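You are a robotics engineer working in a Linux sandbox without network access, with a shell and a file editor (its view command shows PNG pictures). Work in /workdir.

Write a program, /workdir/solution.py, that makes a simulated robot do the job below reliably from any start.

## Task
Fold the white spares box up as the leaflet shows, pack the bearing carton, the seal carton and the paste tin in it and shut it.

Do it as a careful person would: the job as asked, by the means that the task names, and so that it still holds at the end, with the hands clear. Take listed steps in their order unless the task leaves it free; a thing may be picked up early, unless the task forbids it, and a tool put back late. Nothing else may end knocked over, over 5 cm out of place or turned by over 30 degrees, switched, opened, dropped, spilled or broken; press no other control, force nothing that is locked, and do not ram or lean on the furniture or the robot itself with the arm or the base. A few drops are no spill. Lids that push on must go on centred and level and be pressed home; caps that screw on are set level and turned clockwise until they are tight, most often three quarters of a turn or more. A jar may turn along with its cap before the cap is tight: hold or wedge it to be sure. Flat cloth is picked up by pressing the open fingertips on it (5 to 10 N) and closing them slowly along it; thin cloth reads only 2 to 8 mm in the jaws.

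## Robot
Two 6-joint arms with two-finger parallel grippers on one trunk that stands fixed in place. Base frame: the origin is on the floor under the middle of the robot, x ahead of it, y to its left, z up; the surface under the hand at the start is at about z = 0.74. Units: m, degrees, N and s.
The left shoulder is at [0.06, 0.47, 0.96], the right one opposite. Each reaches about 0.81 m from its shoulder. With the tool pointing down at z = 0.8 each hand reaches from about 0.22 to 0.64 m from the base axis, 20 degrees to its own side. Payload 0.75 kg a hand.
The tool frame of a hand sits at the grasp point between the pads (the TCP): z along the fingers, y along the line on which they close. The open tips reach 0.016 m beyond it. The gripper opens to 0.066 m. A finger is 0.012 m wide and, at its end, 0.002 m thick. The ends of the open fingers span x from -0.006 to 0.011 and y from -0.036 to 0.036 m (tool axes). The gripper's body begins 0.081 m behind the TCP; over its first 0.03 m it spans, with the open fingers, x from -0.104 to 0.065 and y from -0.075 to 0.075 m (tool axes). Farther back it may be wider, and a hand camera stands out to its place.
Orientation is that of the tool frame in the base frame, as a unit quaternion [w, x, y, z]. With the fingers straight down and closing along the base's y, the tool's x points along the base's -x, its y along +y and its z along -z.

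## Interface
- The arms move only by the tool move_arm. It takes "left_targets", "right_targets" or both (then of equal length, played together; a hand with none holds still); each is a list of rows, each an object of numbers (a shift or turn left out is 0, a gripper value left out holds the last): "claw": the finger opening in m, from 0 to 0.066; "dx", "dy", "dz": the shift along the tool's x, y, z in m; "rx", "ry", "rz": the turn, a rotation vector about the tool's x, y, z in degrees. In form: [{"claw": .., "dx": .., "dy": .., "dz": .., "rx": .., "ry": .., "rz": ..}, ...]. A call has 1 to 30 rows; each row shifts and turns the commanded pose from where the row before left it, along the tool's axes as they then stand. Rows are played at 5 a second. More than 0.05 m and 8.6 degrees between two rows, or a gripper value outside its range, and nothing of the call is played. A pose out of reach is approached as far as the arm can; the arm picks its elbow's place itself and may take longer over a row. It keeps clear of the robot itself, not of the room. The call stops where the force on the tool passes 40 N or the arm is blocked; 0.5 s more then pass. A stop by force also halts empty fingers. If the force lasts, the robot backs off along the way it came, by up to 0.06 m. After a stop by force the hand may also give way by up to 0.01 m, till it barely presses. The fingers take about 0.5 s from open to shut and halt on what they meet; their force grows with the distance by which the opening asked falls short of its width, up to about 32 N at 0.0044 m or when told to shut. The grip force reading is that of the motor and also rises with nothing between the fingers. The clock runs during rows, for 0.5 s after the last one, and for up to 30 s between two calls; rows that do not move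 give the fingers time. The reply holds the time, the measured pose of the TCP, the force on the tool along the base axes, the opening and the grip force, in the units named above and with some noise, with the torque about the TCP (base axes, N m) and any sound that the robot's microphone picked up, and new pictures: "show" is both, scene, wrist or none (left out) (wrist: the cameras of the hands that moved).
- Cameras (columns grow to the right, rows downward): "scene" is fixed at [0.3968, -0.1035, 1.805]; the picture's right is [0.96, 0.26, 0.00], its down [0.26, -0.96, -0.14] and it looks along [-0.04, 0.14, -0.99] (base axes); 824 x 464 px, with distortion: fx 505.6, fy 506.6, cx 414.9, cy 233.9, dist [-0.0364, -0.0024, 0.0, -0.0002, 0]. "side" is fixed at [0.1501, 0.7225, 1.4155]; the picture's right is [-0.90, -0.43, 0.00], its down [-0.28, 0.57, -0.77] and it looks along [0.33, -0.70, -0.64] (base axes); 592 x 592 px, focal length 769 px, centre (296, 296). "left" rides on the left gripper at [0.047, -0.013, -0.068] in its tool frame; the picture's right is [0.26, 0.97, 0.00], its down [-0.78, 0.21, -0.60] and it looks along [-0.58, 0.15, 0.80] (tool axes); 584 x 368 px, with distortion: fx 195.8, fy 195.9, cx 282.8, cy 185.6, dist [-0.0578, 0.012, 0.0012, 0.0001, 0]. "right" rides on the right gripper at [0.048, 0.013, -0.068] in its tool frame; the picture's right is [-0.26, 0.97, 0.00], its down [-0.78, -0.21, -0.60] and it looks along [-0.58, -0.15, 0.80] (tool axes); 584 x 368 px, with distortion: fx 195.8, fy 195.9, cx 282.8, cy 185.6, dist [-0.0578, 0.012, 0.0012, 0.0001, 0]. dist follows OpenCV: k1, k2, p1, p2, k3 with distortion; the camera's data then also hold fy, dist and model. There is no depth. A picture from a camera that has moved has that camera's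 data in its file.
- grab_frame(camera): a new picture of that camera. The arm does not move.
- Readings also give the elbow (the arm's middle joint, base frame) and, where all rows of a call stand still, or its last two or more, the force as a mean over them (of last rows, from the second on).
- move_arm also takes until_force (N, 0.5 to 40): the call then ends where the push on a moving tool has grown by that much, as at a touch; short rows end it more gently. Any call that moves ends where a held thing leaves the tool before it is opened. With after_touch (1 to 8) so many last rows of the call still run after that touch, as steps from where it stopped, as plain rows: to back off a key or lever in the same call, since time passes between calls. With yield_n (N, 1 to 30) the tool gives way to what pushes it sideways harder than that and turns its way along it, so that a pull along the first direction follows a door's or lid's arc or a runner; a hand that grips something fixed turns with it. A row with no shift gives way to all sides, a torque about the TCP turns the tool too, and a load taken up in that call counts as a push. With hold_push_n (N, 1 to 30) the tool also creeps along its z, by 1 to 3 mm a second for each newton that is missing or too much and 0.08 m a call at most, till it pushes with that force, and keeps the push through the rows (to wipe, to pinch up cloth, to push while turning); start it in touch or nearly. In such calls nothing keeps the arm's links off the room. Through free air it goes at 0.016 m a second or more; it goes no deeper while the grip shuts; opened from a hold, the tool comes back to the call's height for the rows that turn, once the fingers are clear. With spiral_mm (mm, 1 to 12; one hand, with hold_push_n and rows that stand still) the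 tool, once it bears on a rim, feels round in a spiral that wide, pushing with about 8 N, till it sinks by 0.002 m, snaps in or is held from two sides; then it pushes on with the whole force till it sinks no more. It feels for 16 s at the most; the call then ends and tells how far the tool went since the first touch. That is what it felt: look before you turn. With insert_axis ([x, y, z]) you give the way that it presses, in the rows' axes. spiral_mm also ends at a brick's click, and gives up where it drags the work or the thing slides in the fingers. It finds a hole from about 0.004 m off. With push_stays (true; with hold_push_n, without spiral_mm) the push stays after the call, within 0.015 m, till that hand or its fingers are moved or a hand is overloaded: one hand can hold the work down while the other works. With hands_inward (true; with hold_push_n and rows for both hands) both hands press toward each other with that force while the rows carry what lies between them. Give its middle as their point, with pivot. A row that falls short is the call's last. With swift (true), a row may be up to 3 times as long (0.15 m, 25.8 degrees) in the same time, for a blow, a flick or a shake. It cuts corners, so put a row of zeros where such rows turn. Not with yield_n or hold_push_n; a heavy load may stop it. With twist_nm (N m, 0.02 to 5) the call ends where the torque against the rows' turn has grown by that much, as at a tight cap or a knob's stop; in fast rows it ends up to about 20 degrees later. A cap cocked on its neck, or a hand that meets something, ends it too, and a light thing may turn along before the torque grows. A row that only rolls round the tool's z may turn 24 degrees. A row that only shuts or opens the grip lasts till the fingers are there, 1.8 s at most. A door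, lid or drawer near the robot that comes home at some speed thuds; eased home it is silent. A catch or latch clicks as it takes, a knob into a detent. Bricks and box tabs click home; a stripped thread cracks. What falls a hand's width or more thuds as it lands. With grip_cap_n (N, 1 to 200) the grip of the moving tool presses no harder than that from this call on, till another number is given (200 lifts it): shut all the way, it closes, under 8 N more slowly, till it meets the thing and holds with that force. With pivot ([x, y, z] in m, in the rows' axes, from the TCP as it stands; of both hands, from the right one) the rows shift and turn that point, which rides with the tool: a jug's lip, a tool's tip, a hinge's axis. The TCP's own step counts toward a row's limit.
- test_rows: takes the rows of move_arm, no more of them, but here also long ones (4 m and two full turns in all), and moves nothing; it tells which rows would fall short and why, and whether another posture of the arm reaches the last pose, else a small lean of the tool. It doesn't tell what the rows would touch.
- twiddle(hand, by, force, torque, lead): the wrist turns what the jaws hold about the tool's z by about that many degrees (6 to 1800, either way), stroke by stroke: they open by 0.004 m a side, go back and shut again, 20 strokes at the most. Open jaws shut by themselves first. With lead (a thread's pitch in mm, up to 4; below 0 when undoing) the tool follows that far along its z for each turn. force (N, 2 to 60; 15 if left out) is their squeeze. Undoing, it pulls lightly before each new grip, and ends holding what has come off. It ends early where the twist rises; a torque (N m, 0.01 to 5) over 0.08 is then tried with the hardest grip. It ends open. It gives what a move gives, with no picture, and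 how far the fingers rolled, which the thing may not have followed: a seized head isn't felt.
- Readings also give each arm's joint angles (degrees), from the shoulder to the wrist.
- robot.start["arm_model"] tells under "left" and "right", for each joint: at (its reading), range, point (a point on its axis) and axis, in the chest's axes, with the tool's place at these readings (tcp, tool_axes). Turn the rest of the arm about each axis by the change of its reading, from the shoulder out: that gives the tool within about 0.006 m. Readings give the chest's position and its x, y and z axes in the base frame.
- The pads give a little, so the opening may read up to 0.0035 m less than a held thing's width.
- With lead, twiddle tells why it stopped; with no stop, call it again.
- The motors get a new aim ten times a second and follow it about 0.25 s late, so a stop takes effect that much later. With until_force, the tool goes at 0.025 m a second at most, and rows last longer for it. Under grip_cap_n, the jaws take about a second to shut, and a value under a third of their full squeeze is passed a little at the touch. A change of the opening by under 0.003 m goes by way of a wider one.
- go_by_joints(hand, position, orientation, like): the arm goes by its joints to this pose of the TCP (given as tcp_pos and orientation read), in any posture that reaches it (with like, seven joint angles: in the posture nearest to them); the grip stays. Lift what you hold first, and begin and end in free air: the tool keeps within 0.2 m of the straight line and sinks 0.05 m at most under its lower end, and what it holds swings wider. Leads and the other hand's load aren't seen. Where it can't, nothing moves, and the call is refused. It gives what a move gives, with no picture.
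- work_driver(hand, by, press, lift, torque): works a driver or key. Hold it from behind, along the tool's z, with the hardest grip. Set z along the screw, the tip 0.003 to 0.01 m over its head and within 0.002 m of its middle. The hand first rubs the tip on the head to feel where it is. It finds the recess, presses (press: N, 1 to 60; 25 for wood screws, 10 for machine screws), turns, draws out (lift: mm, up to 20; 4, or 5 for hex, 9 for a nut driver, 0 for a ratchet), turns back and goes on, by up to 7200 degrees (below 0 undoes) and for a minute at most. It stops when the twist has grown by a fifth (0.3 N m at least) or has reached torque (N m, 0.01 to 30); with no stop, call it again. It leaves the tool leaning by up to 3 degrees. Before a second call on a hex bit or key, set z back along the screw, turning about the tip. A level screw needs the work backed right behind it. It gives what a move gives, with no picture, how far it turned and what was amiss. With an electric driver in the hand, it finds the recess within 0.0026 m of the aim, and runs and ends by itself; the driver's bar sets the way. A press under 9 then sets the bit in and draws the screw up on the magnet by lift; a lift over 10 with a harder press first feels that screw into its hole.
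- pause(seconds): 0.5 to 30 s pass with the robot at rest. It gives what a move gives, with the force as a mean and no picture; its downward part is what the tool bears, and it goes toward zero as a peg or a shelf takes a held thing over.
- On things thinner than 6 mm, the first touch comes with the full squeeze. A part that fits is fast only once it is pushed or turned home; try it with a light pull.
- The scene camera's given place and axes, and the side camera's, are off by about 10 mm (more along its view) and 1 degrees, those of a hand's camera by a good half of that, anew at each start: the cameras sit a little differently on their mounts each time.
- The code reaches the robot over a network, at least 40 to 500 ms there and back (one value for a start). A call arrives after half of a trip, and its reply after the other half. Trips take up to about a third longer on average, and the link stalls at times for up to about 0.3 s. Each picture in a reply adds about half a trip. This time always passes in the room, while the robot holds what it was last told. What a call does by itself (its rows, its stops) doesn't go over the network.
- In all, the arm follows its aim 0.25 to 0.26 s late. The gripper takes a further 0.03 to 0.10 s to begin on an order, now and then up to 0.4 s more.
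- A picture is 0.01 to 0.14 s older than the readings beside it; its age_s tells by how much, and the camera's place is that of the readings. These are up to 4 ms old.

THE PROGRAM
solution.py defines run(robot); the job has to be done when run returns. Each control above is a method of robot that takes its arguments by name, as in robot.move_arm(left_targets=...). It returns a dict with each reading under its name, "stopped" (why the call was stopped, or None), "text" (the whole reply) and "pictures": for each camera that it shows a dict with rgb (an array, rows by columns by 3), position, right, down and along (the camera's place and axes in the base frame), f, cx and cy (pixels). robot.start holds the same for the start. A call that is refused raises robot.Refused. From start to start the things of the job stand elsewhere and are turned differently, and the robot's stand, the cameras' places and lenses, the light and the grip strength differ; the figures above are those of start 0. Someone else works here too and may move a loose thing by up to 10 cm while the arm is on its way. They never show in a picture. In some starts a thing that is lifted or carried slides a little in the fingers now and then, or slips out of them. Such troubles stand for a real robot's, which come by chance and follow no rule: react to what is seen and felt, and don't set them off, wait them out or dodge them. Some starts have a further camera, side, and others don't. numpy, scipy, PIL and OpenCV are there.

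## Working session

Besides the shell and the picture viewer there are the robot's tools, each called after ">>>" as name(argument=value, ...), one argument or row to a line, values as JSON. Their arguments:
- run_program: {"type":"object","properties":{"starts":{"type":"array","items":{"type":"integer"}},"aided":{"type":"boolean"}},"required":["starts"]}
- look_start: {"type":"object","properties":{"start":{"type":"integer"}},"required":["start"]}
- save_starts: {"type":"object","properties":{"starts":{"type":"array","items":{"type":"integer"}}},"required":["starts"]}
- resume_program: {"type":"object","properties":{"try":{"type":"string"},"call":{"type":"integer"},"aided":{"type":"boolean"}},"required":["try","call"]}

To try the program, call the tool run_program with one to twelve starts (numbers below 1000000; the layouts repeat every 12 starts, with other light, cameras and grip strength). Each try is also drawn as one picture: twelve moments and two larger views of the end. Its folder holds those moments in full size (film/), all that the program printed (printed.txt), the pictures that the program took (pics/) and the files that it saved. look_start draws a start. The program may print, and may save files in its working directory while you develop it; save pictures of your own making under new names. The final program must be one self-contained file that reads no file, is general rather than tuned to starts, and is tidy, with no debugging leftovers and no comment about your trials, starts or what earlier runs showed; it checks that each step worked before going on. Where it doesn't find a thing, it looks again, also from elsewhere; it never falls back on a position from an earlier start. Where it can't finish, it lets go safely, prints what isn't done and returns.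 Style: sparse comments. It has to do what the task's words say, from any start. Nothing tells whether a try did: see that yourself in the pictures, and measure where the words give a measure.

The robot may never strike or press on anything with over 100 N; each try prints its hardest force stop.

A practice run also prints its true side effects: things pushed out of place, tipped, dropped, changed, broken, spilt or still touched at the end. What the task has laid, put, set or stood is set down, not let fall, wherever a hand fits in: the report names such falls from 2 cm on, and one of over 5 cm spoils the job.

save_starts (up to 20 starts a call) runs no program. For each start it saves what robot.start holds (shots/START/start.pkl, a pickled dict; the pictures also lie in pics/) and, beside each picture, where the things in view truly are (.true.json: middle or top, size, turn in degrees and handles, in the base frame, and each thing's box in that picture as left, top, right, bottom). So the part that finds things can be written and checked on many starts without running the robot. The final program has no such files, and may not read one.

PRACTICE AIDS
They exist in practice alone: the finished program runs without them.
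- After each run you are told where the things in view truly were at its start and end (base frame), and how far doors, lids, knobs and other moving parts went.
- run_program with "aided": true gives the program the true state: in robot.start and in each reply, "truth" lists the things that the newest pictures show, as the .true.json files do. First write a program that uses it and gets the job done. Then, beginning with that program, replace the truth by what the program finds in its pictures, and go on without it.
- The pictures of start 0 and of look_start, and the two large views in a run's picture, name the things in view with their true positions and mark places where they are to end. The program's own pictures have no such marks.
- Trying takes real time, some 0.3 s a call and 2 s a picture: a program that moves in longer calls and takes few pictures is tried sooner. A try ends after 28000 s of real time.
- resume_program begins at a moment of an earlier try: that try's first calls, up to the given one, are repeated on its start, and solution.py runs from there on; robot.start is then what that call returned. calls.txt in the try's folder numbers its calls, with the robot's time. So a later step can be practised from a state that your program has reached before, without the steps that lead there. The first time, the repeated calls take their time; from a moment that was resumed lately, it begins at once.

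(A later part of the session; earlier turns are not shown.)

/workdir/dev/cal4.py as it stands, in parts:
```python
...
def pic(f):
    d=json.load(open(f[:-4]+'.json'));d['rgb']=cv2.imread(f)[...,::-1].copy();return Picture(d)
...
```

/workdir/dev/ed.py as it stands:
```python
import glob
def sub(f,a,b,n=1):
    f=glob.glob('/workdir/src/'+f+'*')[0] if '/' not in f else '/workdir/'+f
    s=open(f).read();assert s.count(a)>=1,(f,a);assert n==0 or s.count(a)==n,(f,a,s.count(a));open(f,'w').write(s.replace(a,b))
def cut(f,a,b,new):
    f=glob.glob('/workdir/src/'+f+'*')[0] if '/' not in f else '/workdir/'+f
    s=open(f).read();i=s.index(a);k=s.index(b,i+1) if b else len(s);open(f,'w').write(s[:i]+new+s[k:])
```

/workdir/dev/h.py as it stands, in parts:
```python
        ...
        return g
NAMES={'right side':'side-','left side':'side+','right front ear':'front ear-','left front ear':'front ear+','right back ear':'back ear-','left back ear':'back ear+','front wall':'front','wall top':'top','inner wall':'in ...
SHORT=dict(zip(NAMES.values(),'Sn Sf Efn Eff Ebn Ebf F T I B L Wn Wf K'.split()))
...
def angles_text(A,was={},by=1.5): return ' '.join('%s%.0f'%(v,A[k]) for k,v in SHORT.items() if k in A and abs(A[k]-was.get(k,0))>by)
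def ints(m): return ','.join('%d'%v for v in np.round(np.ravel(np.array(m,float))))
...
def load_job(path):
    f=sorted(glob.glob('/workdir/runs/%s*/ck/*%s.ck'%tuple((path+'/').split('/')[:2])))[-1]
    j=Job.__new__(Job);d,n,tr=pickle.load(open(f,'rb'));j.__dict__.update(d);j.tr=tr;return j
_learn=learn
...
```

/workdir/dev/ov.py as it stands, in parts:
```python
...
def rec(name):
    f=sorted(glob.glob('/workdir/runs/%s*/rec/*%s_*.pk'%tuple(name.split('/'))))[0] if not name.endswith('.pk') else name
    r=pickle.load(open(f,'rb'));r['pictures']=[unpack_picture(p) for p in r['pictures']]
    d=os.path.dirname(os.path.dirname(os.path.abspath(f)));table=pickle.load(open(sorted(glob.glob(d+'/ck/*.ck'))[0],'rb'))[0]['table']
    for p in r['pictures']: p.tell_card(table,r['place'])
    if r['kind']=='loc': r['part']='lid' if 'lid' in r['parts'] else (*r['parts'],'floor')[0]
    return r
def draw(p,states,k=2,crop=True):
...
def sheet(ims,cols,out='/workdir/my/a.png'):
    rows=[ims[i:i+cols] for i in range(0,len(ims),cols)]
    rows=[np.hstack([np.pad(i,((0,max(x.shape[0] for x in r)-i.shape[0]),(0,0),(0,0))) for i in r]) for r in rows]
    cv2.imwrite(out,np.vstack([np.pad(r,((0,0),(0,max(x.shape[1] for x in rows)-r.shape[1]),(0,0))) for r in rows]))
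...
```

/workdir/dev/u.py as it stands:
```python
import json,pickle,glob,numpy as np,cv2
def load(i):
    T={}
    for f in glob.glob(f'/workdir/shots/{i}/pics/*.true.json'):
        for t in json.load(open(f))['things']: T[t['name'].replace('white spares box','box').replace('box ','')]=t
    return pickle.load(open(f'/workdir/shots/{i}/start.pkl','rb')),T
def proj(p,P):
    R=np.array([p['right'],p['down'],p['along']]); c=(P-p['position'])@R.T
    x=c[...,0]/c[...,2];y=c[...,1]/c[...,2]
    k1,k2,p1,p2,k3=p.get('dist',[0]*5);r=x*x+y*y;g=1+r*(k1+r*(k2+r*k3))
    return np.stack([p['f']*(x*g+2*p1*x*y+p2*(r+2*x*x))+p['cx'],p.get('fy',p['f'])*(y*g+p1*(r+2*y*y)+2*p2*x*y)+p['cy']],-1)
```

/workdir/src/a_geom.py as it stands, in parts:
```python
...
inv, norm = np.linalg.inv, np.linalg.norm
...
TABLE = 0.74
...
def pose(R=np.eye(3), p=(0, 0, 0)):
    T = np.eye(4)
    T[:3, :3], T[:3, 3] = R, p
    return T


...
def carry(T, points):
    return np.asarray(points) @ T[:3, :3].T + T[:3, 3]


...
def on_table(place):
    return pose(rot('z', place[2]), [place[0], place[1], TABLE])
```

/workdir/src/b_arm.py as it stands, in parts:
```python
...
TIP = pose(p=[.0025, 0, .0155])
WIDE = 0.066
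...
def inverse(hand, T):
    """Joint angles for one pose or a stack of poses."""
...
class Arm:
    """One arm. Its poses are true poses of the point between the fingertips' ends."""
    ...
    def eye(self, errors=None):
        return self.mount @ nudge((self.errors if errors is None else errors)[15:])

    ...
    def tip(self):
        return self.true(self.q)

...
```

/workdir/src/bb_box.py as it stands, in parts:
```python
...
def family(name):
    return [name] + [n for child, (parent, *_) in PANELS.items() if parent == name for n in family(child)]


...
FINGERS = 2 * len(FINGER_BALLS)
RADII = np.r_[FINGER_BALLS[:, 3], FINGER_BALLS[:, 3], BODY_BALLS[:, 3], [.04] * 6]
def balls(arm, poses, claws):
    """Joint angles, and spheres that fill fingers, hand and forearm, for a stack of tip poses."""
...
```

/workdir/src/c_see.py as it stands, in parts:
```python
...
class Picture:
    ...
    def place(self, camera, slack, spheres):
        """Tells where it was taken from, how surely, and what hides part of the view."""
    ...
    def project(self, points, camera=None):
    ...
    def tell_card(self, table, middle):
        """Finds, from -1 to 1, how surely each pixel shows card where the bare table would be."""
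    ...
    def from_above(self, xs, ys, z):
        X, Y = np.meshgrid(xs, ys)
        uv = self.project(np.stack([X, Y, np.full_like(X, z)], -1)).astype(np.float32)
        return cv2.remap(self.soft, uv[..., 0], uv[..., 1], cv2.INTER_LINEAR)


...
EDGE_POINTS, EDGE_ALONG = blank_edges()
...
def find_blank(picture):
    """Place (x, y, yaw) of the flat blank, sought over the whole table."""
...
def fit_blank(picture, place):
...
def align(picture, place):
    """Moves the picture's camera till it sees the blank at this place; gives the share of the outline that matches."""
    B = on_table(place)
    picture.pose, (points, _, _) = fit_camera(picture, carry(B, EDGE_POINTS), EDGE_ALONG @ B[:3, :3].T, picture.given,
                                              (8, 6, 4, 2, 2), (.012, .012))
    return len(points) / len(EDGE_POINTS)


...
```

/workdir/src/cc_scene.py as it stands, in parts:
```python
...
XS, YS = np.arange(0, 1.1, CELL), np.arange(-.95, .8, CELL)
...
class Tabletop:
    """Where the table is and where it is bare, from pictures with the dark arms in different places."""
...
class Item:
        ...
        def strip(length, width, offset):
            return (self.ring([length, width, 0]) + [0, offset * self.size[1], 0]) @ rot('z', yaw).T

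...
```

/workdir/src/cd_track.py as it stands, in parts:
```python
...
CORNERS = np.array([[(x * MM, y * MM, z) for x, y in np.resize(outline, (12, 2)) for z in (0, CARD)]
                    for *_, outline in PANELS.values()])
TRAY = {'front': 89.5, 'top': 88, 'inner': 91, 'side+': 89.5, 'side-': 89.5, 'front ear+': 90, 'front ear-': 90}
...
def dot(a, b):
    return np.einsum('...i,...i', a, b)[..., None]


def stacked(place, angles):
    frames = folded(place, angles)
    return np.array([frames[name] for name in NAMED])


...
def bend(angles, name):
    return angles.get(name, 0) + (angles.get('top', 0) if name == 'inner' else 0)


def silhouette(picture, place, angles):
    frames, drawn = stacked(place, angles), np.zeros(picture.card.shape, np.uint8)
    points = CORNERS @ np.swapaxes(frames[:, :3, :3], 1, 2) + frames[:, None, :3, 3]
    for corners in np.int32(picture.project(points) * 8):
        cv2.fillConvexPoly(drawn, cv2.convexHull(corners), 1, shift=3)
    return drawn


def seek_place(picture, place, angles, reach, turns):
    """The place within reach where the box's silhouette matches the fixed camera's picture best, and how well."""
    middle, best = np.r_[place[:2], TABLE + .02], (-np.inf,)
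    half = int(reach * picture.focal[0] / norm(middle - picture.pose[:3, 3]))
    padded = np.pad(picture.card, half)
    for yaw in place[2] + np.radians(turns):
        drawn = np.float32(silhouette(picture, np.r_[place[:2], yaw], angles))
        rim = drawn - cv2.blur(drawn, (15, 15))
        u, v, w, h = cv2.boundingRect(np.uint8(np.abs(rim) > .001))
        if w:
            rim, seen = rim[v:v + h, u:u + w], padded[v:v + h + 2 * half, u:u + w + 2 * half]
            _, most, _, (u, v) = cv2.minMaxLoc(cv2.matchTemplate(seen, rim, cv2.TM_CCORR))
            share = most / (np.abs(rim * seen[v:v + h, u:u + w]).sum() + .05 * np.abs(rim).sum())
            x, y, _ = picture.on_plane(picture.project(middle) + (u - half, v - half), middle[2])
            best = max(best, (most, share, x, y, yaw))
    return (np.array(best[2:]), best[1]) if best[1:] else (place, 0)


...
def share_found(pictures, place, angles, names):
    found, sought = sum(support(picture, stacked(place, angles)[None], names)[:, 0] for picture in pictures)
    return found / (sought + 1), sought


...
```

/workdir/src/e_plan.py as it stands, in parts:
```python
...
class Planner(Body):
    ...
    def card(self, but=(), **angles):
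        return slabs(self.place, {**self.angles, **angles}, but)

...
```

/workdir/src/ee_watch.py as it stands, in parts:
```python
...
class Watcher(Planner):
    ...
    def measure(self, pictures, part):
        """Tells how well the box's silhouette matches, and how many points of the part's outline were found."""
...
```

View /workdir/runs/061_start204/film.png

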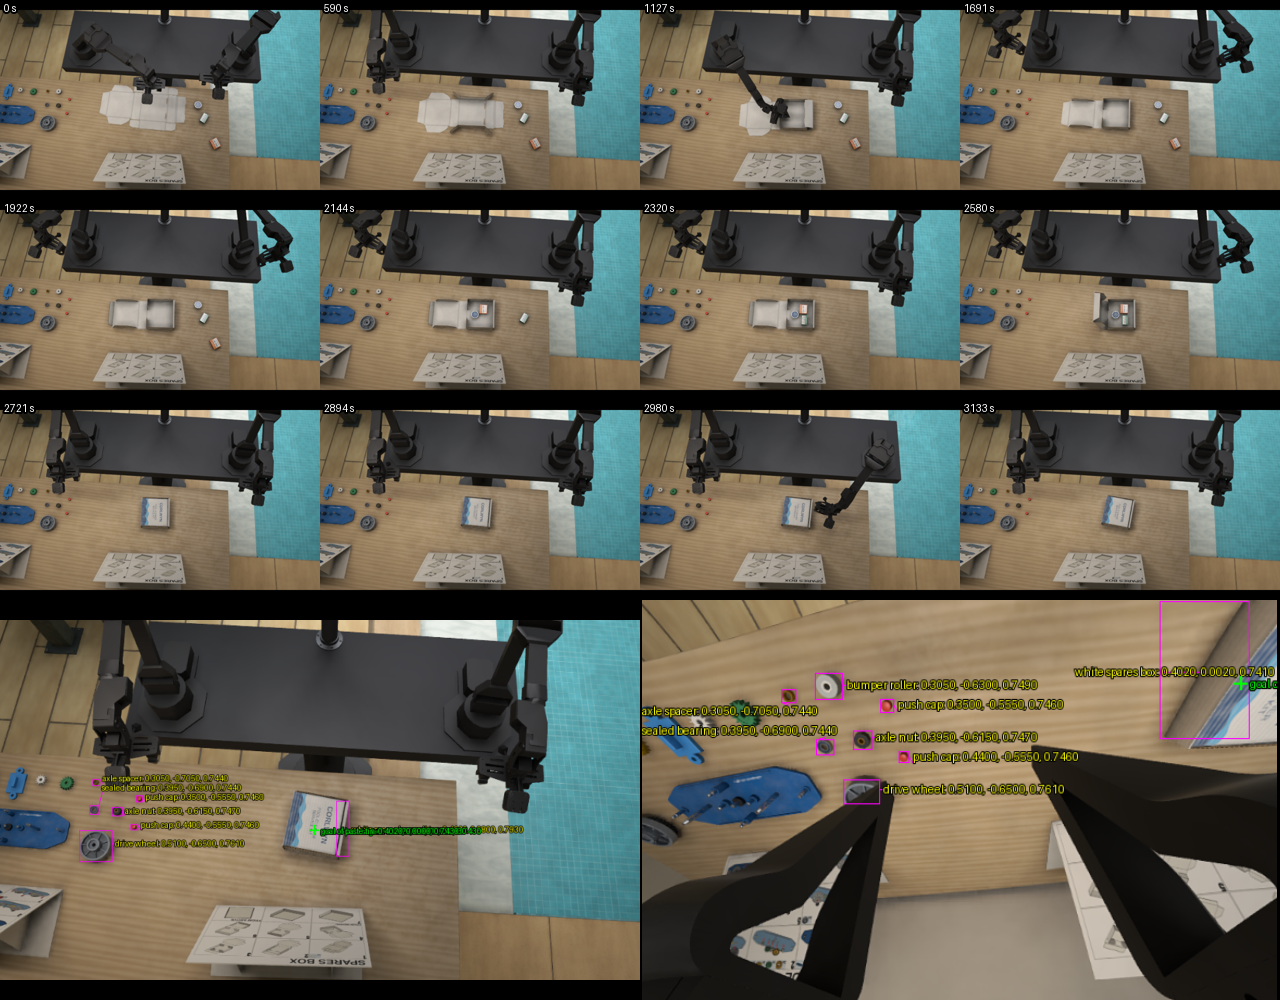

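```bash
cd /workdir; dev/py - <<'EOF'
from ov import *
from cal4 import pic
o,n=(pickle.load(open(f,'rb')) for f in('/tmp/old.pk','/tmp/new.pk'))
for k in o:
    a,b=o[k],n[k]
    if a[2]!=b[2] or abs(a[3][0]-b[3][0])>.04 or (a[2] and norm((a[4]-b[4])[:2])>.003): print(k,a[0],a[1],a[2],b[2],np.round(a[3],2).tolist(),np.round(b[3],2).tolist(),ints((a[4]-b[4])*[1e3,1e3,57.3]))
d='/workdir/runs/061_start204/pics/'
fs=sorted(glob.glob(d+'*.png'),key=lambda f:int(os.path.basename(f).split('_')[0]))
print(' '.join(os.path.basename(f)[:-4].replace('_scene','s').replace('_left','l').replace('_right','r') for f in fs[-110:]))
print(' '.join(os.path.basename(f)[:-4].replace('_scene','s').replace('_left','l').replace('_right','r') for f in fs[:40]))
sc=[f for f in fs if 'scene' in f]
sheet([cv2.imread(sc[3]),cv2.imread(sc[-1])],1,'/workdir/my/s204.png')
EOF
dev/py dev/r215.py 2>&1 | tail -4
```

```text
0.009 [('0.71', '269,-655,275'), ('0.55', '271,-660,173'), ('0.59', '262,-655,98'), ('0.46', '274,-655,15')]
   match at 267,-652 24 0.75 270,-652,270
   match at 270,-652 17 0.76 270,-651,275
(0.7643822431564331, array([ 0.3, -0.7,  4.8]))Traceback (most recent call last):
  File "<stdin>", line 6, in <module>
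TypeError: unsupported operand type(s) for -: 'NoneType' and 'NoneType'
```

```bash
cd /workdir && dev/py - <<'EOF'
from ov import *
from cal4 import pic
o,n=(pickle.load(open(f,'rb')) for f in('/tmp/old.pk','/tmp/new.pk'))
for k in o:
    a,b=o[k],n[k]
    if a[2]!=b[2] or abs(a[3][0]-b[3][0])>.04 or (a[2] and norm((a[4]-b[4])[:2])>.003): print(k,a[0],a[1],a[2],b[2],np.round(a[3],2).tolist(),np.round(b[3],2).tolist(),a[2] and b[2] and ints((a[4]-b[4])*[1e3,1e3,57.3]))
d='/workdir/runs/061_start204/pics/'
fs=sorted(glob.glob(d+'*.png'),key=lambda f:int(os.path.basename(f).split('_')[0]))
print(' '.join(os.path.basename(f)[:-4].replace('_scene','s').replace('_left','l').replace('_right','r') for f in fs[-110:]))
print(' '.join(os.path.basename(f)[:-4].replace('_scene','s').replace('_left','l').replace('_right','r') for f in fs[:40]))
sc=[f for f in fs if 'scene' in f]
sheet([cv2.imread(sc[3]),cv2.imread(sc[-1])],1,'/workdir/my/s204.png')
EOF
```

```text
057_start116/rec/0066_item.pk bearing carton 0.13 False False [0] [0.03999999910593033] False
057_start116/rec/1059_item.pk seal carton 0.03 True True [0.79] [0.84] 0,0,9
057_start116/rec/1073_item.pk seal carton 0.03 True True [0.79] [0.84] 0,0,9
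057_start128/rec/0089_item.pk seal carton 0.11 True True [0.59] [0.8] -1,-5,176
057_start128/rec/0980_item.pk seal carton 0.03 True True [0.8] [0.87] -1,0,11
057_start128/rec/0994_item.pk seal carton 0.03 True True [0.79] [0.85] 0,0,12
057_start128/rec/1116_item.pk seal carton 0.11 True True [0.88] [0.92] -2,-1,0
057_start140/rec/1203_item.pk seal carton 0.03 True True [0.76] [0.82] 0,-1,11
057_start140/rec/1220_item.pk seal carton 0.03 True True [0.76] [0.82] 0,-2,2
057_start152/rec/0065_item.pk bearing carton 0.03 False False [0] [0.10000000149011612] False
831r 839r 842s 846l 851s 854r 859s 863r 877r 881s 885r 891s 895r 901s 905r 921r 924s 928r 934s 937r 942s 947r 960r 963s 967r 973s 976r 981s 984l 987s 991l 997s 1000r 1005s 1008l 1012l 1027l 1030l 1033s 1037r 1043s 1047l 1053s 1056l 1060l 1075l 1078l 1081s 1085r 1091s 1095l 1101s 1104l 1108l 1112l 1115s 1119r 1125s 1129l 1135s 1138l 1142l 1157l 1160l 1163s 1167r 1173s 1177l 1183s 1187l 1204r 1207s 1210l 1215s 1219r 1225s 1229l 1268r 1271s 1274l 1279s 1283r 1289s 1293l 1303l 1306s 1310l 1354r 1357s 1361l 1403r 1406s 1409l 1414s 1418l 1419s 1465r 1468s 1472l 1473s 1518r 1521s 1525l 1526s 1570r 1573s 1577l 1578s 1622r 1625s
000s 000l 000r 000_side 005s 006l 009s 010r 012s 016l 021l 027l 033l 039l 045l 051l 056s 060r 064r 071r 077r 083r 089r 095r 100s 104s 105l 108s 109r 111s 114s 117r 121r 127l 130l 135r 154l 160s 164r 179r
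```

View /workdir/my/s204.png

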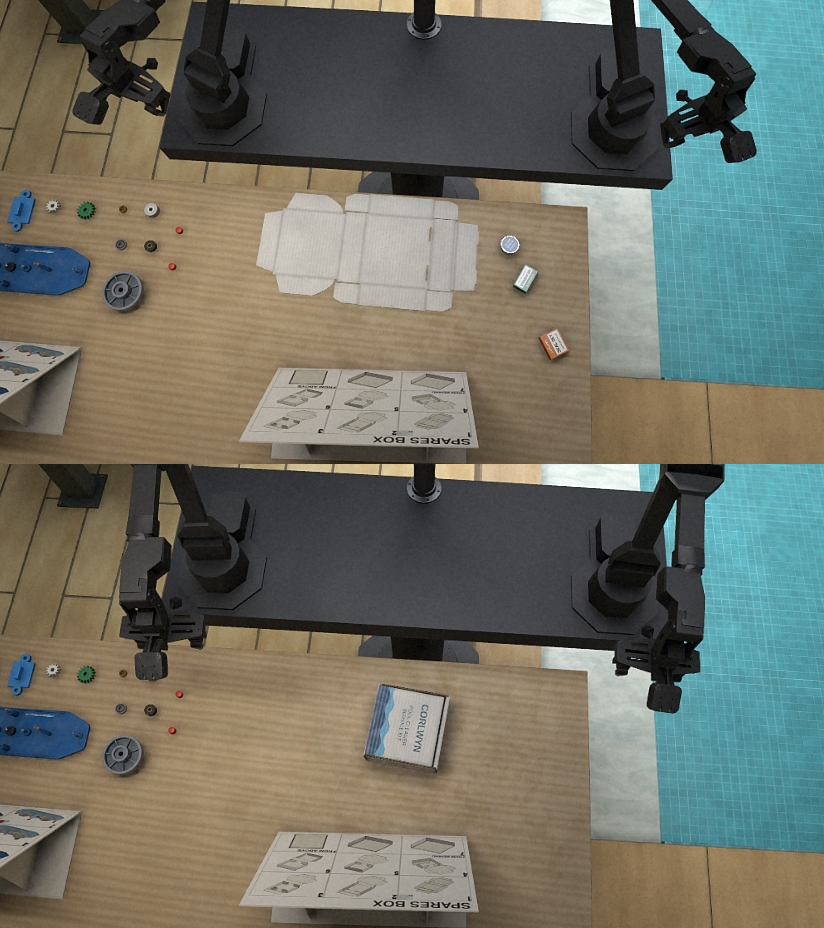

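```bash
cd /workdir && cat > dev/r204.py <<'EOF'
from ov import *
from cal4 import pic
d='/workdir/runs/061_start204/pics/'
p=pic(d+'012_scene.png');place=fit_blank(p,fit_blank(p,find_blank(p)));print(ints(place*[1e3,1e3,57.3]),align(p,place));P=p.pose
sc=[pic(d+'%03d_scene.png'%n) for n in (111,104,108)]
for s in sc: s.pose=P
T=Tabletop(sc,place)
def grey(m): return cv2.cvtColor(np.uint8(127+127*m),cv2.COLOR_GRAY2BGR)
if __name__=='__main__':
  v=np.uint8(sc[0].from_above(XS,YS,TABLE))[...,::-1].copy();v[T.depth<0]//=2;v[T.clutter]=(0,0,255)
  ims=[cv2.resize(v,None,fx=.6,fy=.6)]
  for n in (160,1005,1215,1468):
    s=pic(d+'%03d_scene.png'%n);s.place(P,(.0005,.0005),[]);s.tell_card(T,np.array([.41,0,0]));ims.append(grey(s.card)[150:410,230:600])
  sheet(ims,3,'/workdir/my/s204b.png')
EOF
dev/py dev/r204.py
```

```text
353,-22,-2 0.9173076923076923
```

View /workdir/my/s204b.png

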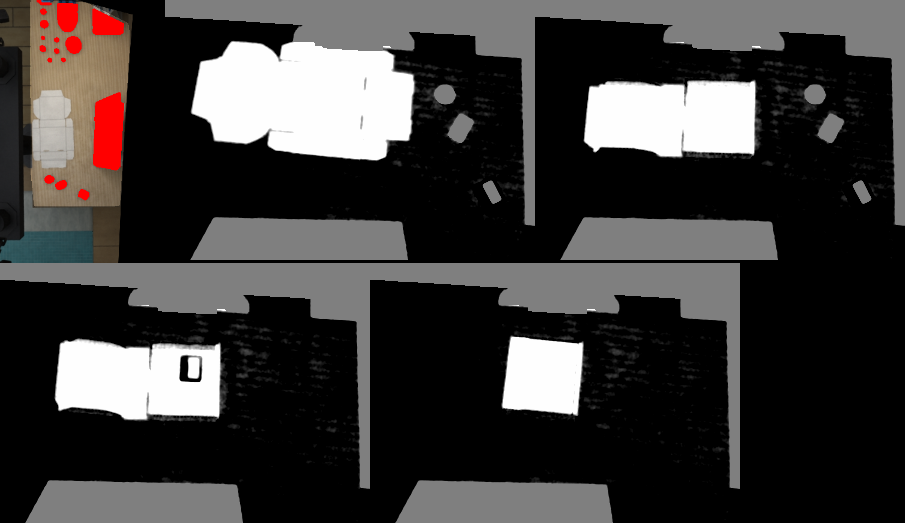

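```bash
cd /workdir && cat > dev/r204b.py <<'EOF'
from r204 import *
import h
ref=load_job('060_start168');B=on_table(place);arms={}
if os.path.exists('/tmp/a204.pk'): arms=pickle.load(open('/tmp/a204.pk','rb'))
else:
  for hand,ns in (('left',(16,21,27,33,39,45,51)),('right',(60,64,71,77,83,89,95))):
    a=arms[hand]=Arm(hand);a.mount=getattr(ref,hand).mount;a.opening=WIDE;V=[];F=[]
    for n in ns:
        p=pic(d+'%03d_%s.png'%(n,hand));a.q=inverse(a.hand,p.given@inv(a.mount)@inv(TIP));h._learn(a,p,carry(B,EDGE_POINTS),EDGE_ALONG@B[:3,:3].T,V,F)
    print(hand,len(V),np.degrees(a.errors[:9]),a.errors[9:15]*1e3)
  pickle.dump(arms,open('/tmp/a204.pk','wb'))
def get(n):
    f=glob.glob(d+'%03d_*.png'%n)[0];p=pic(f);k=f.split('_')[-1][:-4]
    if k=='scene': p.place(P,(.0005,.0005),[]);p.hand=None
    else:
        a=arms[k];a.q=inverse(k,p.given@inv(a.mount)@inv(TIP));p.place(a.tip@a.eye(),(.006,.002),np.c_[balls(a,a.tip,WIDE)[1],RADII][:FINGERS]);p.hand=1
    p.tell_card(T,np.array([.41,0,0]));return p
A={**TRAY,'back ear+':90,'back ear-':90,'wing+':93,'wing-':93,'tuck':65};ims=[]
for ns,part,more in (((1043,1037),'floor',{}),((1406,1403),'lid',dict(back=89,lid=92,tuck=88)),((1468,1465),'lid',dict(back=89,lid=92,tuck=88)),((1625,1622),'lid',dict(back=89,lid=92,tuck=88))):
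    ps=[get(n) for n in ns];pl,an=measure(ps,np.array([.405,0,0]),{**A,**more},part)
    print(ns,ints(pl*[1e3,1e3,57.3]),angles_text(an),'%.2f'%seek_place(ps[0],pl,an,.003,[0])[1],['%.2f/%d'%share_found([p],pl,an,family(part)) for p in ps])
    ims.append(draw(ps[1],[(pl,an)],1.5)[:400,150:700])
sheet(ims,2,'/workdir/my/s204c.png')
fs=sorted(glob.glob(d+'*.png'),key=lambda f:int(os.path.basename(f).split('_')[0]))
print(' '.join(os.path.basename(f)[:-4].replace('_scene','s').replace('_left','l').replace('_right','r') for f in fs[40:-110]))
EOF
dev/py dev/r204b.py
```

```text
353,-22,-2 0.9173076923076923
left 7 [-0.1  0.1 -0.5 -1.7 -1.1 -1.  -0.3 -0.2 -0.1] [-9.8  9.3 -2.3  0.3 -0.2  0.2]
right 7 [-0.3  0.5 -0.4 -0.3 -0.6  0.5  0.3 -0.3 -0.3] [-17.6   9.4  -0.2   0.5  -0.1   0.3]
(1043, 1037) 400,19,2 Sn90 Sf90 Efn90 Eff90 Ebn91 Ebf90 F90 T88 I91 Wn93 Wf93 K64 0.50 ['0.58/190', '0.71/225']
(1406, 1403) 378,-7,-1 Sn90 Sf90 Efn90 Eff90 Ebn90 Ebf90 F90 T88 I91 B90 L82 Wn93 Wf93 K88 0.64 ['0.40/9', '0.61/27']
(1468, 1465) 379,-2,-2 Sn90 Sf90 Efn90 Eff90 Ebn90 Ebf90 F90 T88 I91 B88 L84 Wn93 Wf93 K88 0.64 ['0.41/9', '0.62/26']
(1625, 1622) 377,7,-8 Sn90 Sf90 Efn90 Eff90 Ebn90 Ebf90 F90 T88 I91 B89 L83 Wn93 Wf93 K88 0.64 ['0.38/9', '0.60/28']
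184s 188l 194r 207l 211s 215r 226r 229s 233l 238r 251l 255s 259r 273r 276s 281r 286l 298r 302s 306r 311l 325r 329s 332l 335s 339l 347l 351s 355r 373r 376s 379l 382s 386l 406l 409s 412r 415s 419l 440r 443s 446r 449s 453l 471r 474s 478l 496r 499s 503l 516l 519s 523l 533l 536s 540r 545l 573l 576s 580r 581s 586l 619l 622s 626r 640r 644s 648r 661r 665s 669r 682r 686s 690r 704r 707s 711r 724r 727s 731r 744r 747s 751r 764r 767s 771r 785r 788s 792r 807r 810s 813r 818s 822r 827s
```

View /workdir/my/s204c.png

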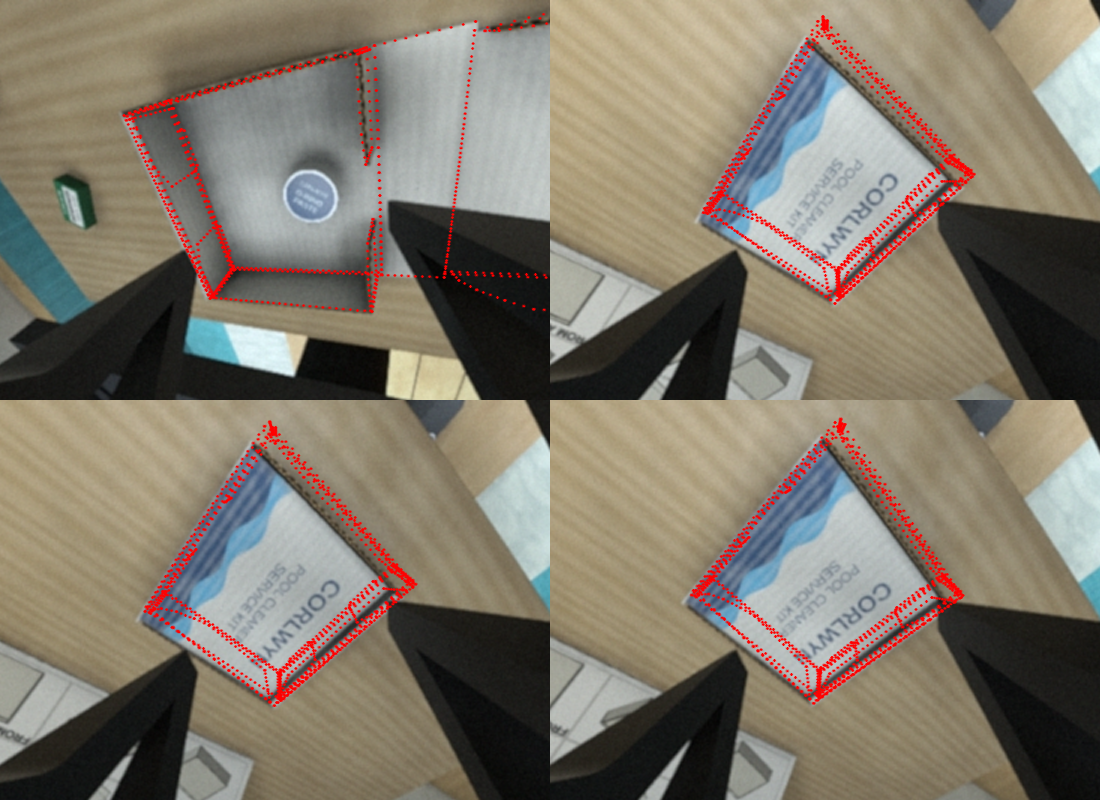

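```bash
cd /workdir; cat > dev/ev2.py <<'EOF'
"""ev2.py out every run... : re-run measure on recorded pictures"""
from ov import *
out={};every=int(sys.argv[2]);k=0
for run in sys.argv[3:]:
  for d in sorted(glob.glob('/workdir/runs/%s_*'%run)):
    for f in sorted(glob.glob(d+'/rec/*_loc.pk')):
        r=pickle.load(open(f,'rb'));k+=1
        if r['true_place'] is None or (k%every and 'lid' not in r['parts']): continue
        r=rec(f);part=r['part'];pl,an=measure(r['pictures'],r['place'],r['angles'],part)
        whole=seek_place(r['pictures'][0],pl,an,.003,[0])[1];A=r['true_angles']
        val=lambda a:0 if part=='floor' else bend(a,'back')+bend(a,'lid') if part=='lid' else bend(a,part)
        out[f[14:]]=(part,(pl-r['true_place'])*[1e3,1e3,57.3],val(an)-val(A),val(A),whole,share_found(r['pictures'],pl,an,family(part)))
  pickle.dump(out,open(sys.argv[1],'wb'))
print(len(out))
EOF
dev/py - <<'EOF'
from ed import *
sub('cd_','''    frames, drawn = stacked(place, angles), np.zeros(picture.card.shape, np.uint8)
    points = CORNERS @ np.swapaxes(frames[:, :3, :3], 1, 2) + frames[:, None, :3, 3]
    for corners in np.int32(picture.project(points) * 8):
        cv2.fillConvexPoly(drawn, cv2.convexHull(corners), 1, shift=3)
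    return drawn
''','''    """2 where the box should look white, 1 on steep outer faces, which may take on the table's colour."""
    frames, drawn = stacked(place, angles), np.zeros(picture.card.shape, np.uint8)
    points = CORNERS @ np.swapaxes(frames[:, :3, :3], 1, 2) + frames[:, None, :3, 3]
    inward, corners = frames[:, :3, 2], np.int32(picture.project(points) * 8)
    dim = (dot(inward, picture.pose[:3, 3] - points[:, 0])[:, 0] < 0) & (inward[:, 2] > -.4)
    for k in np.argsort(dim):
        cv2.fillConvexPoly(drawn, cv2.convexHull(corners[k]), 1 if dim[k] else 2, shift=3)
    return drawn
''')
sub('cd_','''        drawn = np.float32(silhouette(picture, np.r_[place[:2], yaw], angles))
        rim = drawn - cv2.blur(drawn, (15, 15))
''','''        drawn = np.float32(silhouette(picture, np.r_[place[:2], yaw], angles))
        rim = (drawn - cv2.blur(drawn, (15, 15))) * (drawn != 1)
''')
EOF
sed -i '$d' dev/r204b.py; dev/py dev/r204b.py
(SRC=/workdir/src_061 dev/py dev/ev2.py /tmp/eo.pk 6 060 057 > /tmp/o1 2>&1 &  dev/py dev/ev2.py /tmp/en.pk 6 060 057 > /tmp/o2 2>&1; wait); cat /tmp/o1 /tmp/o2
```

```text
353,-22,-2 0.9173076923076923
(1043, 1037) 400,19,2 Sn90 Sf90 Efn90 Eff90 Ebn91 Ebf90 F90 T88 I91 Wn93 Wf93 K64 0.70 ['0.58/190', '0.71/225']
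(1406, 1403) 393,-12,-1 Sn90 Sf90 Efn90 Eff90 Ebn90 Ebf90 F90 T88 I91 B93 L89 Wn93 Wf93 K88 0.77 ['0.89/7', '0.89/8']
(1468, 1465) 394,-9,-2 Sn90 Sf90 Efn90 Eff90 Ebn90 Ebf90 F90 T88 I91 B93 L89 Wn93 Wf93 K88 0.76 ['0.88/7', '0.90/9']
(1625, 1622) 392,6,-7 Sn90 Sf90 Efn90 Eff90 Ebn90 Ebf90 F90 T88 I91 B91 L89 Wn93 Wf93 K88 0.82 ['0.90/9', '0.93/14']
226
226
```

```bash
cd /workdir && cat > dev/cmp.py <<'EOF'
from h import *
o,n=(pickle.load(open(f,'rb')) for f in sys.argv[1:3])
K=[k for k in o if k in n]
for part in ('floor','side','front ear','back ear','inner','front','wing','tuck','lid'):
    ks=[k for k in K if o[k][0].strip('+-')==part]
    if ks:
      print('%-9s %3d'%(part,len(ks)),*['| xy %.1f %.1f ang %.1f %.1f whole %.2f %.2f redo %d'%(np.median([norm(D[k][1][:2]) for k in ks]),max(norm(D[k][1][:2]) for k in ks),np.median([abs(D[k][2]) for k in ks]),max(abs(D[k][2]) for k in ks),np.median([D[k][4] for k in ks]),min(D[k][4] for k in ks),sum(not(D[k][4]>.55 and D[k][5][0]>.4 and np.prod(D[k][5])>8) for k in ks)) for D in (o,n)])
for k in K:
    if any(norm(D[k][1][:2])>6 or abs(D[k][2])>6 for D in (o,n)) and (norm(o[k][1]-n[k][1])>2 or abs(o[k][2]-n[k][2])>2): print(k,o[k][0],'%.0f'%o[k][3],*['| %s %.0f %.2f'%(ints(D[k][1]),D[k][2],D[k][4]) for D in (o,n)])
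EOF
dev/py dev/cmp.py /tmp/eo.pk /tmp/en.pk
(SRC=/workdir/src_061 dev/py dev/ev2.py /tmp/eo.pk 1 060 057 056 050 > /tmp/o1 2>&1 &  dev/py dev/ev2.py /tmp/en.pk 1 060 057 056 050 > /tmp/o2 2>&1; wait); cat /tmp/o1 /tmp/o2; dev/py dev/cmp.py /tmp/eo.pk /tmp/en.pk
```

```text
floor      22 | xy 1.2 4.1 ang 0.0 0.0 whole 0.72 0.54 redo 1 | xy 1.3 2.7 ang 0.0 0.0 whole 0.78 0.72 redo 0
side       45 | xy 0.7 1.9 ang 0.4 2.0 whole 0.79 0.61 redo 0 | xy 0.7 2.1 ang 0.4 2.0 whole 0.81 0.61 redo 0
front ear  15 | xy 0.7 1.0 ang 0.8 1.1 whole 0.74 0.58 redo 0 | xy 0.7 1.0 ang 0.8 1.1 whole 0.80 0.67 redo 0
back ear   16 | xy 0.7 1.2 ang 0.2 0.7 whole 0.78 0.67 redo 0 | xy 0.7 1.2 ang 0.2 0.7 whole 0.81 0.72 redo 0
inner       8 | xy 0.5 0.8 ang 0.9 2.6 whole 0.80 0.69 redo 0 | xy 0.5 0.8 ang 0.9 2.6 whole 0.83 0.69 redo 0
front      11 | xy 1.3 4.9 ang 0.1 1.6 whole 0.75 0.57 redo 3 | xy 1.0 4.7 ang 0.1 1.6 whole 0.77 0.54 redo 4
wing       33 | xy 1.1 1.9 ang 0.4 1.9 whole 0.76 0.67 redo 0 | xy 1.1 1.9 ang 0.4 1.9 whole 0.80 0.71 redo 0
tuck       13 | xy 0.9 1.5 ang 1.3 2.1 whole 0.73 0.59 redo 0 | xy 0.9 1.5 ang 1.3 2.1 whole 0.80 0.71 redo 0
lid        63 | xy 2.0 7.9 ang 0.7 5.9 whole 0.68 0.48 redo 11 | xy 2.1 7.9 ang 0.8 4.8 whole 0.75 0.54 redo 4
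057_start143/rec/1284_loc.pk lid 182 | 0,-7,0 1 0.69 | 0,-6,0 -2 0.70
2016
2016
Still running in the background as job /tmp/bash_jobs.1000/17c086b9cef2 (pid 15412).
```

```bash
cd /workdir && sleep 5; dev/py dev/cmp.py /tmp/eo.pk /tmp/en.pk
```

```text
floor     257 | xy 1.2 304.3 ang 0.0 0.0 whole 0.76 0.12 redo 12 | xy 1.2 304.3 ang 0.0 0.0 whole 0.81 0.12 redo 7
side      539 | xy 0.7 59.7 ang 0.4 4.1 whole 0.77 0.40 redo 11 | xy 0.8 75.1 ang 0.4 4.1 whole 0.81 0.41 redo 11
front ear 194 | xy 0.7 1.4 ang 0.5 2.0 whole 0.74 0.58 redo 0 | xy 0.7 1.4 ang 0.5 2.0 whole 0.80 0.67 redo 0
back ear  215 | xy 0.7 1.2 ang 0.4 1.9 whole 0.78 0.61 redo 5 | xy 0.7 1.2 ang 0.4 1.9 whole 0.81 0.66 redo 5
inner      86 | xy 0.5 0.9 ang 1.1 3.2 whole 0.78 0.66 redo 0 | xy 0.5 0.9 ang 1.1 3.2 whole 0.82 0.69 redo 0
front     132 | xy 1.0 6.1 ang 0.1 3.3 whole 0.77 0.56 redo 38 | xy 1.0 5.7 ang 0.1 11.9 whole 0.82 0.54 redo 45
wing      339 | xy 1.0 2.1 ang 0.4 2.5 whole 0.76 0.58 redo 0 | xy 1.0 2.1 ang 0.4 2.5 whole 0.81 0.67 redo 0
tuck      123 | xy 1.1 2.3 ang 1.4 4.0 whole 0.72 0.55 redo 0 | xy 1.1 2.3 ang 1.4 4.0 whole 0.81 0.68 redo 0
lid       131 | xy 2.0 67.5 ang 0.9 32.9 whole 0.67 0.32 redo 23 | xy 2.0 72.0 ang 0.9 23.1 whole 0.75 0.49 redo 11
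057_start140/rec/1176_loc.pk floor 0 | 0,-1,0 0 0.78 | -3,-17,0 0 0.58
057_start143/rec/1284_loc.pk lid 182 | 0,-7,0 1 0.69 | 0,-6,0 -2 0.70
056_start128/rec/1336_loc.pk lid 101 | 16,66,0 -33 0.32 | -9,-37,0 1 0.62
056_start128/rec/1346_loc.pk lid 101 | 16,65,0 -22 0.48 | -8,-36,0 1 0.58
056_start128/rec/1380_loc.pk side- 87 | 10,57,2 2 0.51 | 12,74,2 2 0.50
056_start128/rec/1390_loc.pk side- 87 | 9,58,1 2 0.45 | 12,73,0 2 0.53
056_start128/rec/1436_loc.pk lid 101 | 8,44,-1 -13 0.63 | 14,71,0 -23 0.53
056_start128/rec/1444_loc.pk lid 101 | 9,44,-1 -14 0.54 | 10,50,-1 -19 0.52
056_start128/rec/1453_loc.pk lid 101 | 9,43,0 -14 0.53 | 12,51,0 -21 0.50
056_start128/rec/1470_loc.pk side- 88 | 5,28,0 2 0.67 | 4,16,0 2 0.64
056_start128/rec/1488_loc.pk side- 88 | 8,42,0 2 0.64 | -6,-38,1 2 0.61
056_start128/rec/1498_loc.pk side- 88 | 7,39,0 2 0.64 | -7,-38,0 2 0.60
056_start128/rec/1507_loc.pk side- 88 | 7,39,0 2 0.66 | -7,-37,0 2 0.59
056_start128/rec/1538_loc.pk side- 88 | -5,-23,0 2 0.57 | -8,-36,0 2 0.42
056_start128/rec/1555_loc.pk side- 88 | -11,-47,0 2 0.46 | -12,-51,0 2 0.41
056_start128/rec/1565_loc.pk side- 88 | -10,-47,0 2 0.45 | -11,-51,0 2 0.41
056_start131/rec/1107_loc.pk side- 90 | 0,-1,0 -1 0.79 | -5,-24,0 -1 0.58
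056_start131/rec/1115_loc.pk side- 90 | -1,-1,0 -1 0.79 | -5,-25,0 -1 0.58
056_start143/rec/1129_loc.pk side- 90 | 0,1,0 -1 0.70 | -5,-26,0 -1 0.48
056_start155/rec/1115_loc.pk floor 0 | 3,6,1 0 0.61 | 1,-1,0 0 0.80
050_start61/rec/0939_loc.pk lid 182 | 1,-6,1 0 0.78 | 0,5,1 -2 0.81
050_start62/rec/0558_loc.pk front 90 | 0,0,0 0 0.83 | -2,2,0 -12 0.87
050_start71/rec/1074_loc.pk floor 0 | 1,-2,0 0 0.44 | -7,-47,0 0 0.44
```

```bash
cd /workdir && sed -i "s/if r\['true_place'\] is None or (k%every and 'lid' not in r\['parts'\]): continue/if r['true_place'] is None or (k%every and 'lid' not in r['parts'] and 'front' not in r['parts'] and bend(r['angles'],'lid')<10) or '056_start128' in f: continue/" dev/ev2.py
for v in A B; do rm -rf /tmp/s$v; cp -r src /tmp/s$v; done
sed -i "s/& (inward\[:, 2\] > -.4)/\& (inward[:, 2] > -.4) \& np.isin(NAMED,['side+','side-','front','wing+','wing-'])/" /tmp/sA/cd_track.py
sed -i "s/& (inward\[:, 2\] > -.4)/\& (inward[:, 2] > -.4) \& np.isin(NAMED,['side+','side-','front','wing+','wing-','back','tuck']) \& (points[...,2].max(1)<TABLE+.06)/" /tmp/sB/cd_track.py
(SRC=/tmp/sA dev/py dev/ev2.py /tmp/eA.pk 12 060 057 056 050 > /tmp/o1 2>&1 &  SRC=/tmp/sB dev/py dev/ev2.py /tmp/eB.pk 12 060 057 056 050 > /tmp/o2 2>&1; wait); cat /tmp/o1 /tmp/o2; for v in A B; do dev/py dev/cmp.py /tmp/eo.pk /tmp/e$v.pk; SRC=/tmp/s$v dev/py dev/r204b.py | sed 's/Sn.*I91//'; done
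```

```text
493
493
floor     107 | xy 1.6 6.4 ang 0.0 0.0 whole 0.77 0.30 redo 9 | xy 1.6 6.2 ang 0.0 0.0 whole 0.82 0.36 redo 6
side       61 | xy 0.8 17.5 ang 0.4 2.6 whole 0.76 0.52 redo 2 | xy 0.9 26.3 ang 0.4 2.6 whole 0.79 0.48 redo 2
front ear  15 | xy 0.7 1.0 ang 0.4 1.3 whole 0.74 0.58 redo 0 | xy 0.7 1.0 ang 0.4 1.3 whole 0.75 0.58 redo 0
back ear   17 | xy 0.7 1.2 ang 0.4 0.7 whole 0.77 0.67 redo 0 | xy 0.7 1.2 ang 0.4 0.7 whole 0.79 0.70 redo 0
inner       9 | xy 0.7 0.9 ang 1.1 2.6 whole 0.80 0.69 redo 0 | xy 0.7 0.9 ang 1.1 2.6 whole 0.82 0.69 redo 0
front     119 | xy 1.0 6.1 ang 0.1 3.3 whole 0.77 0.56 redo 38 | xy 0.9 5.8 ang 0.1 11.9 whole 0.83 0.60 redo 44
wing       30 | xy 1.0 1.8 ang 0.4 1.9 whole 0.76 0.66 redo 0 | xy 1.0 1.8 ang 0.4 1.9 whole 0.80 0.69 redo 0
tuck       12 | xy 1.1 1.7 ang 1.3 2.1 whole 0.72 0.64 redo 0 | xy 1.1 1.7 ang 1.3 2.1 whole 0.81 0.75 redo 0
lid       123 | xy 1.7 7.9 ang 0.7 7.5 whole 0.68 0.48 redo 17 | xy 1.6 7.9 ang 0.8 6.5 whole 0.75 0.52 redo 3
057_start143/rec/1284_loc.pk lid 182 | 0,-7,0 1 0.69 | 0,-6,0 -2 0.71
056_start143/rec/1129_loc.pk side- 90 | 0,1,0 -1 0.70 | -5,-26,0 -1 0.48
056_start155/rec/1028_loc.pk lid 77 | 2,7,1 1 0.54 | 2,7,-1 -6 0.52
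050_start61/rec/0939_loc.pk lid 182 | 1,-6,1 0 0.78 | 0,5,1 -2 0.81
050_start62/rec/0558_loc.pk front 90 | 0,0,0 0 0.83 | -2,2,0 -12 0.87
353,-22,-2 0.9173076923076923
(1043, 1037) 400,19,2  Wn93 Wf93 K64 0.71 ['0.58/190', '0.71/225']
(1406, 1403) 393,-12,-1  B93 L89 Wn93 Wf93 K88 0.75 ['0.89/7', '0.89/8']
(1468, 1465) 394,-9,-2  B93 L89 Wn93 Wf93 K88 0.75 ['0.88/7', '0.90/9']
(1625, 1622) 391,6,-7  B90 L91 Wn93 Wf93 K88 0.79 ['0.89/8', '0.92/10']
floor     107 | xy 1.6 6.4 ang 0.0 0.0 whole 0.77 0.30 redo 9 | xy 1.6 4.6 ang 0.0 0.0 whole 0.80 0.34 redo 6
side       61 | xy 0.8 17.5 ang 0.4 2.6 whole 0.76 0.52 redo 2 | xy 0.8 5.8 ang 0.4 2.6 whole 0.79 0.61 redo 1
front ear  15 | xy 0.7 1.0 ang 0.4 1.3 whole 0.74 0.58 redo 0 | xy 0.7 1.0 ang 0.4 1.3 whole 0.75 0.58 redo 0
back ear   17 | xy 0.7 1.2 ang 0.4 0.7 whole 0.77 0.67 redo 0 | xy 0.7 1.2 ang 0.4 0.7 whole 0.79 0.70 redo 0
inner       9 | xy 0.7 0.9 ang 1.1 2.6 whole 0.80 0.69 redo 0 | xy 0.7 0.9 ang 1.1 2.6 whole 0.82 0.69 redo 0
front     119 | xy 1.0 6.1 ang 0.1 3.3 whole 0.77 0.56 redo 38 | xy 0.9 5.9 ang 0.1 11.9 whole 0.81 0.58 redo 43
wing       30 | xy 1.0 1.8 ang 0.4 1.9 whole 0.76 0.66 redo 0 | xy 1.0 1.8 ang 0.4 1.9 whole 0.80 0.69 redo 0
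tuck       12 | xy 1.1 1.7 ang 1.3 2.1 whole 0.72 0.64 redo 0 | xy 1.1 1.7 ang 1.3 2.1 whole 0.81 0.75 redo 0
lid       123 | xy 1.7 7.9 ang 0.7 7.5 whole 0.68 0.48 redo 17 | xy 1.7 7.9 ang 0.8 6.5 whole 0.72 0.50 redo 3
057_start143/rec/1284_loc.pk lid 182 | 0,-7,0 1 0.69 | 0,-6,0 -2 0.70
056_start143/rec/1137_loc.pk side- 90 | -4,-17,0 -1 0.52 | -1,0,0 -1 0.81
056_start155/rec/1028_loc.pk lid 77 | 2,7,1 1 0.54 | 2,7,-1 -6 0.50
056_start155/rec/1036_loc.pk lid 77 | 2,7,-1 -8 0.49 | 2,7,-1 -6 0.53
056_start155/rec/1115_loc.pk floor 0 | 3,6,1 0 0.61 | 2,4,0 0 0.69
050_start61/rec/0939_loc.pk lid 182 | 1,-6,1 0 0.78 | 0,5,1 -2 0.82
050_start62/rec/0558_loc.pk front 90 | 0,0,0 0 0.83 | -2,2,0 -12 0.87
353,-22,-2 0.9173076923076923
(1043, 1037) 400,19,2  Wn93 Wf93 K64 0.71 ['0.58/190', '0.71/225']
(1406, 1403) 393,-12,-1  B93 L88 Wn93 Wf93 K88 0.74 ['0.89/8', '0.90/9']
(1468, 1465) 394,-9,-2  B93 L89 Wn93 Wf93 K88 0.75 ['0.88/7', '0.90/9']
(1625, 1622) 391,6,-7  B91 L89 Wn93 Wf93 K88 0.81 ['0.88/9', '0.93/14']
```

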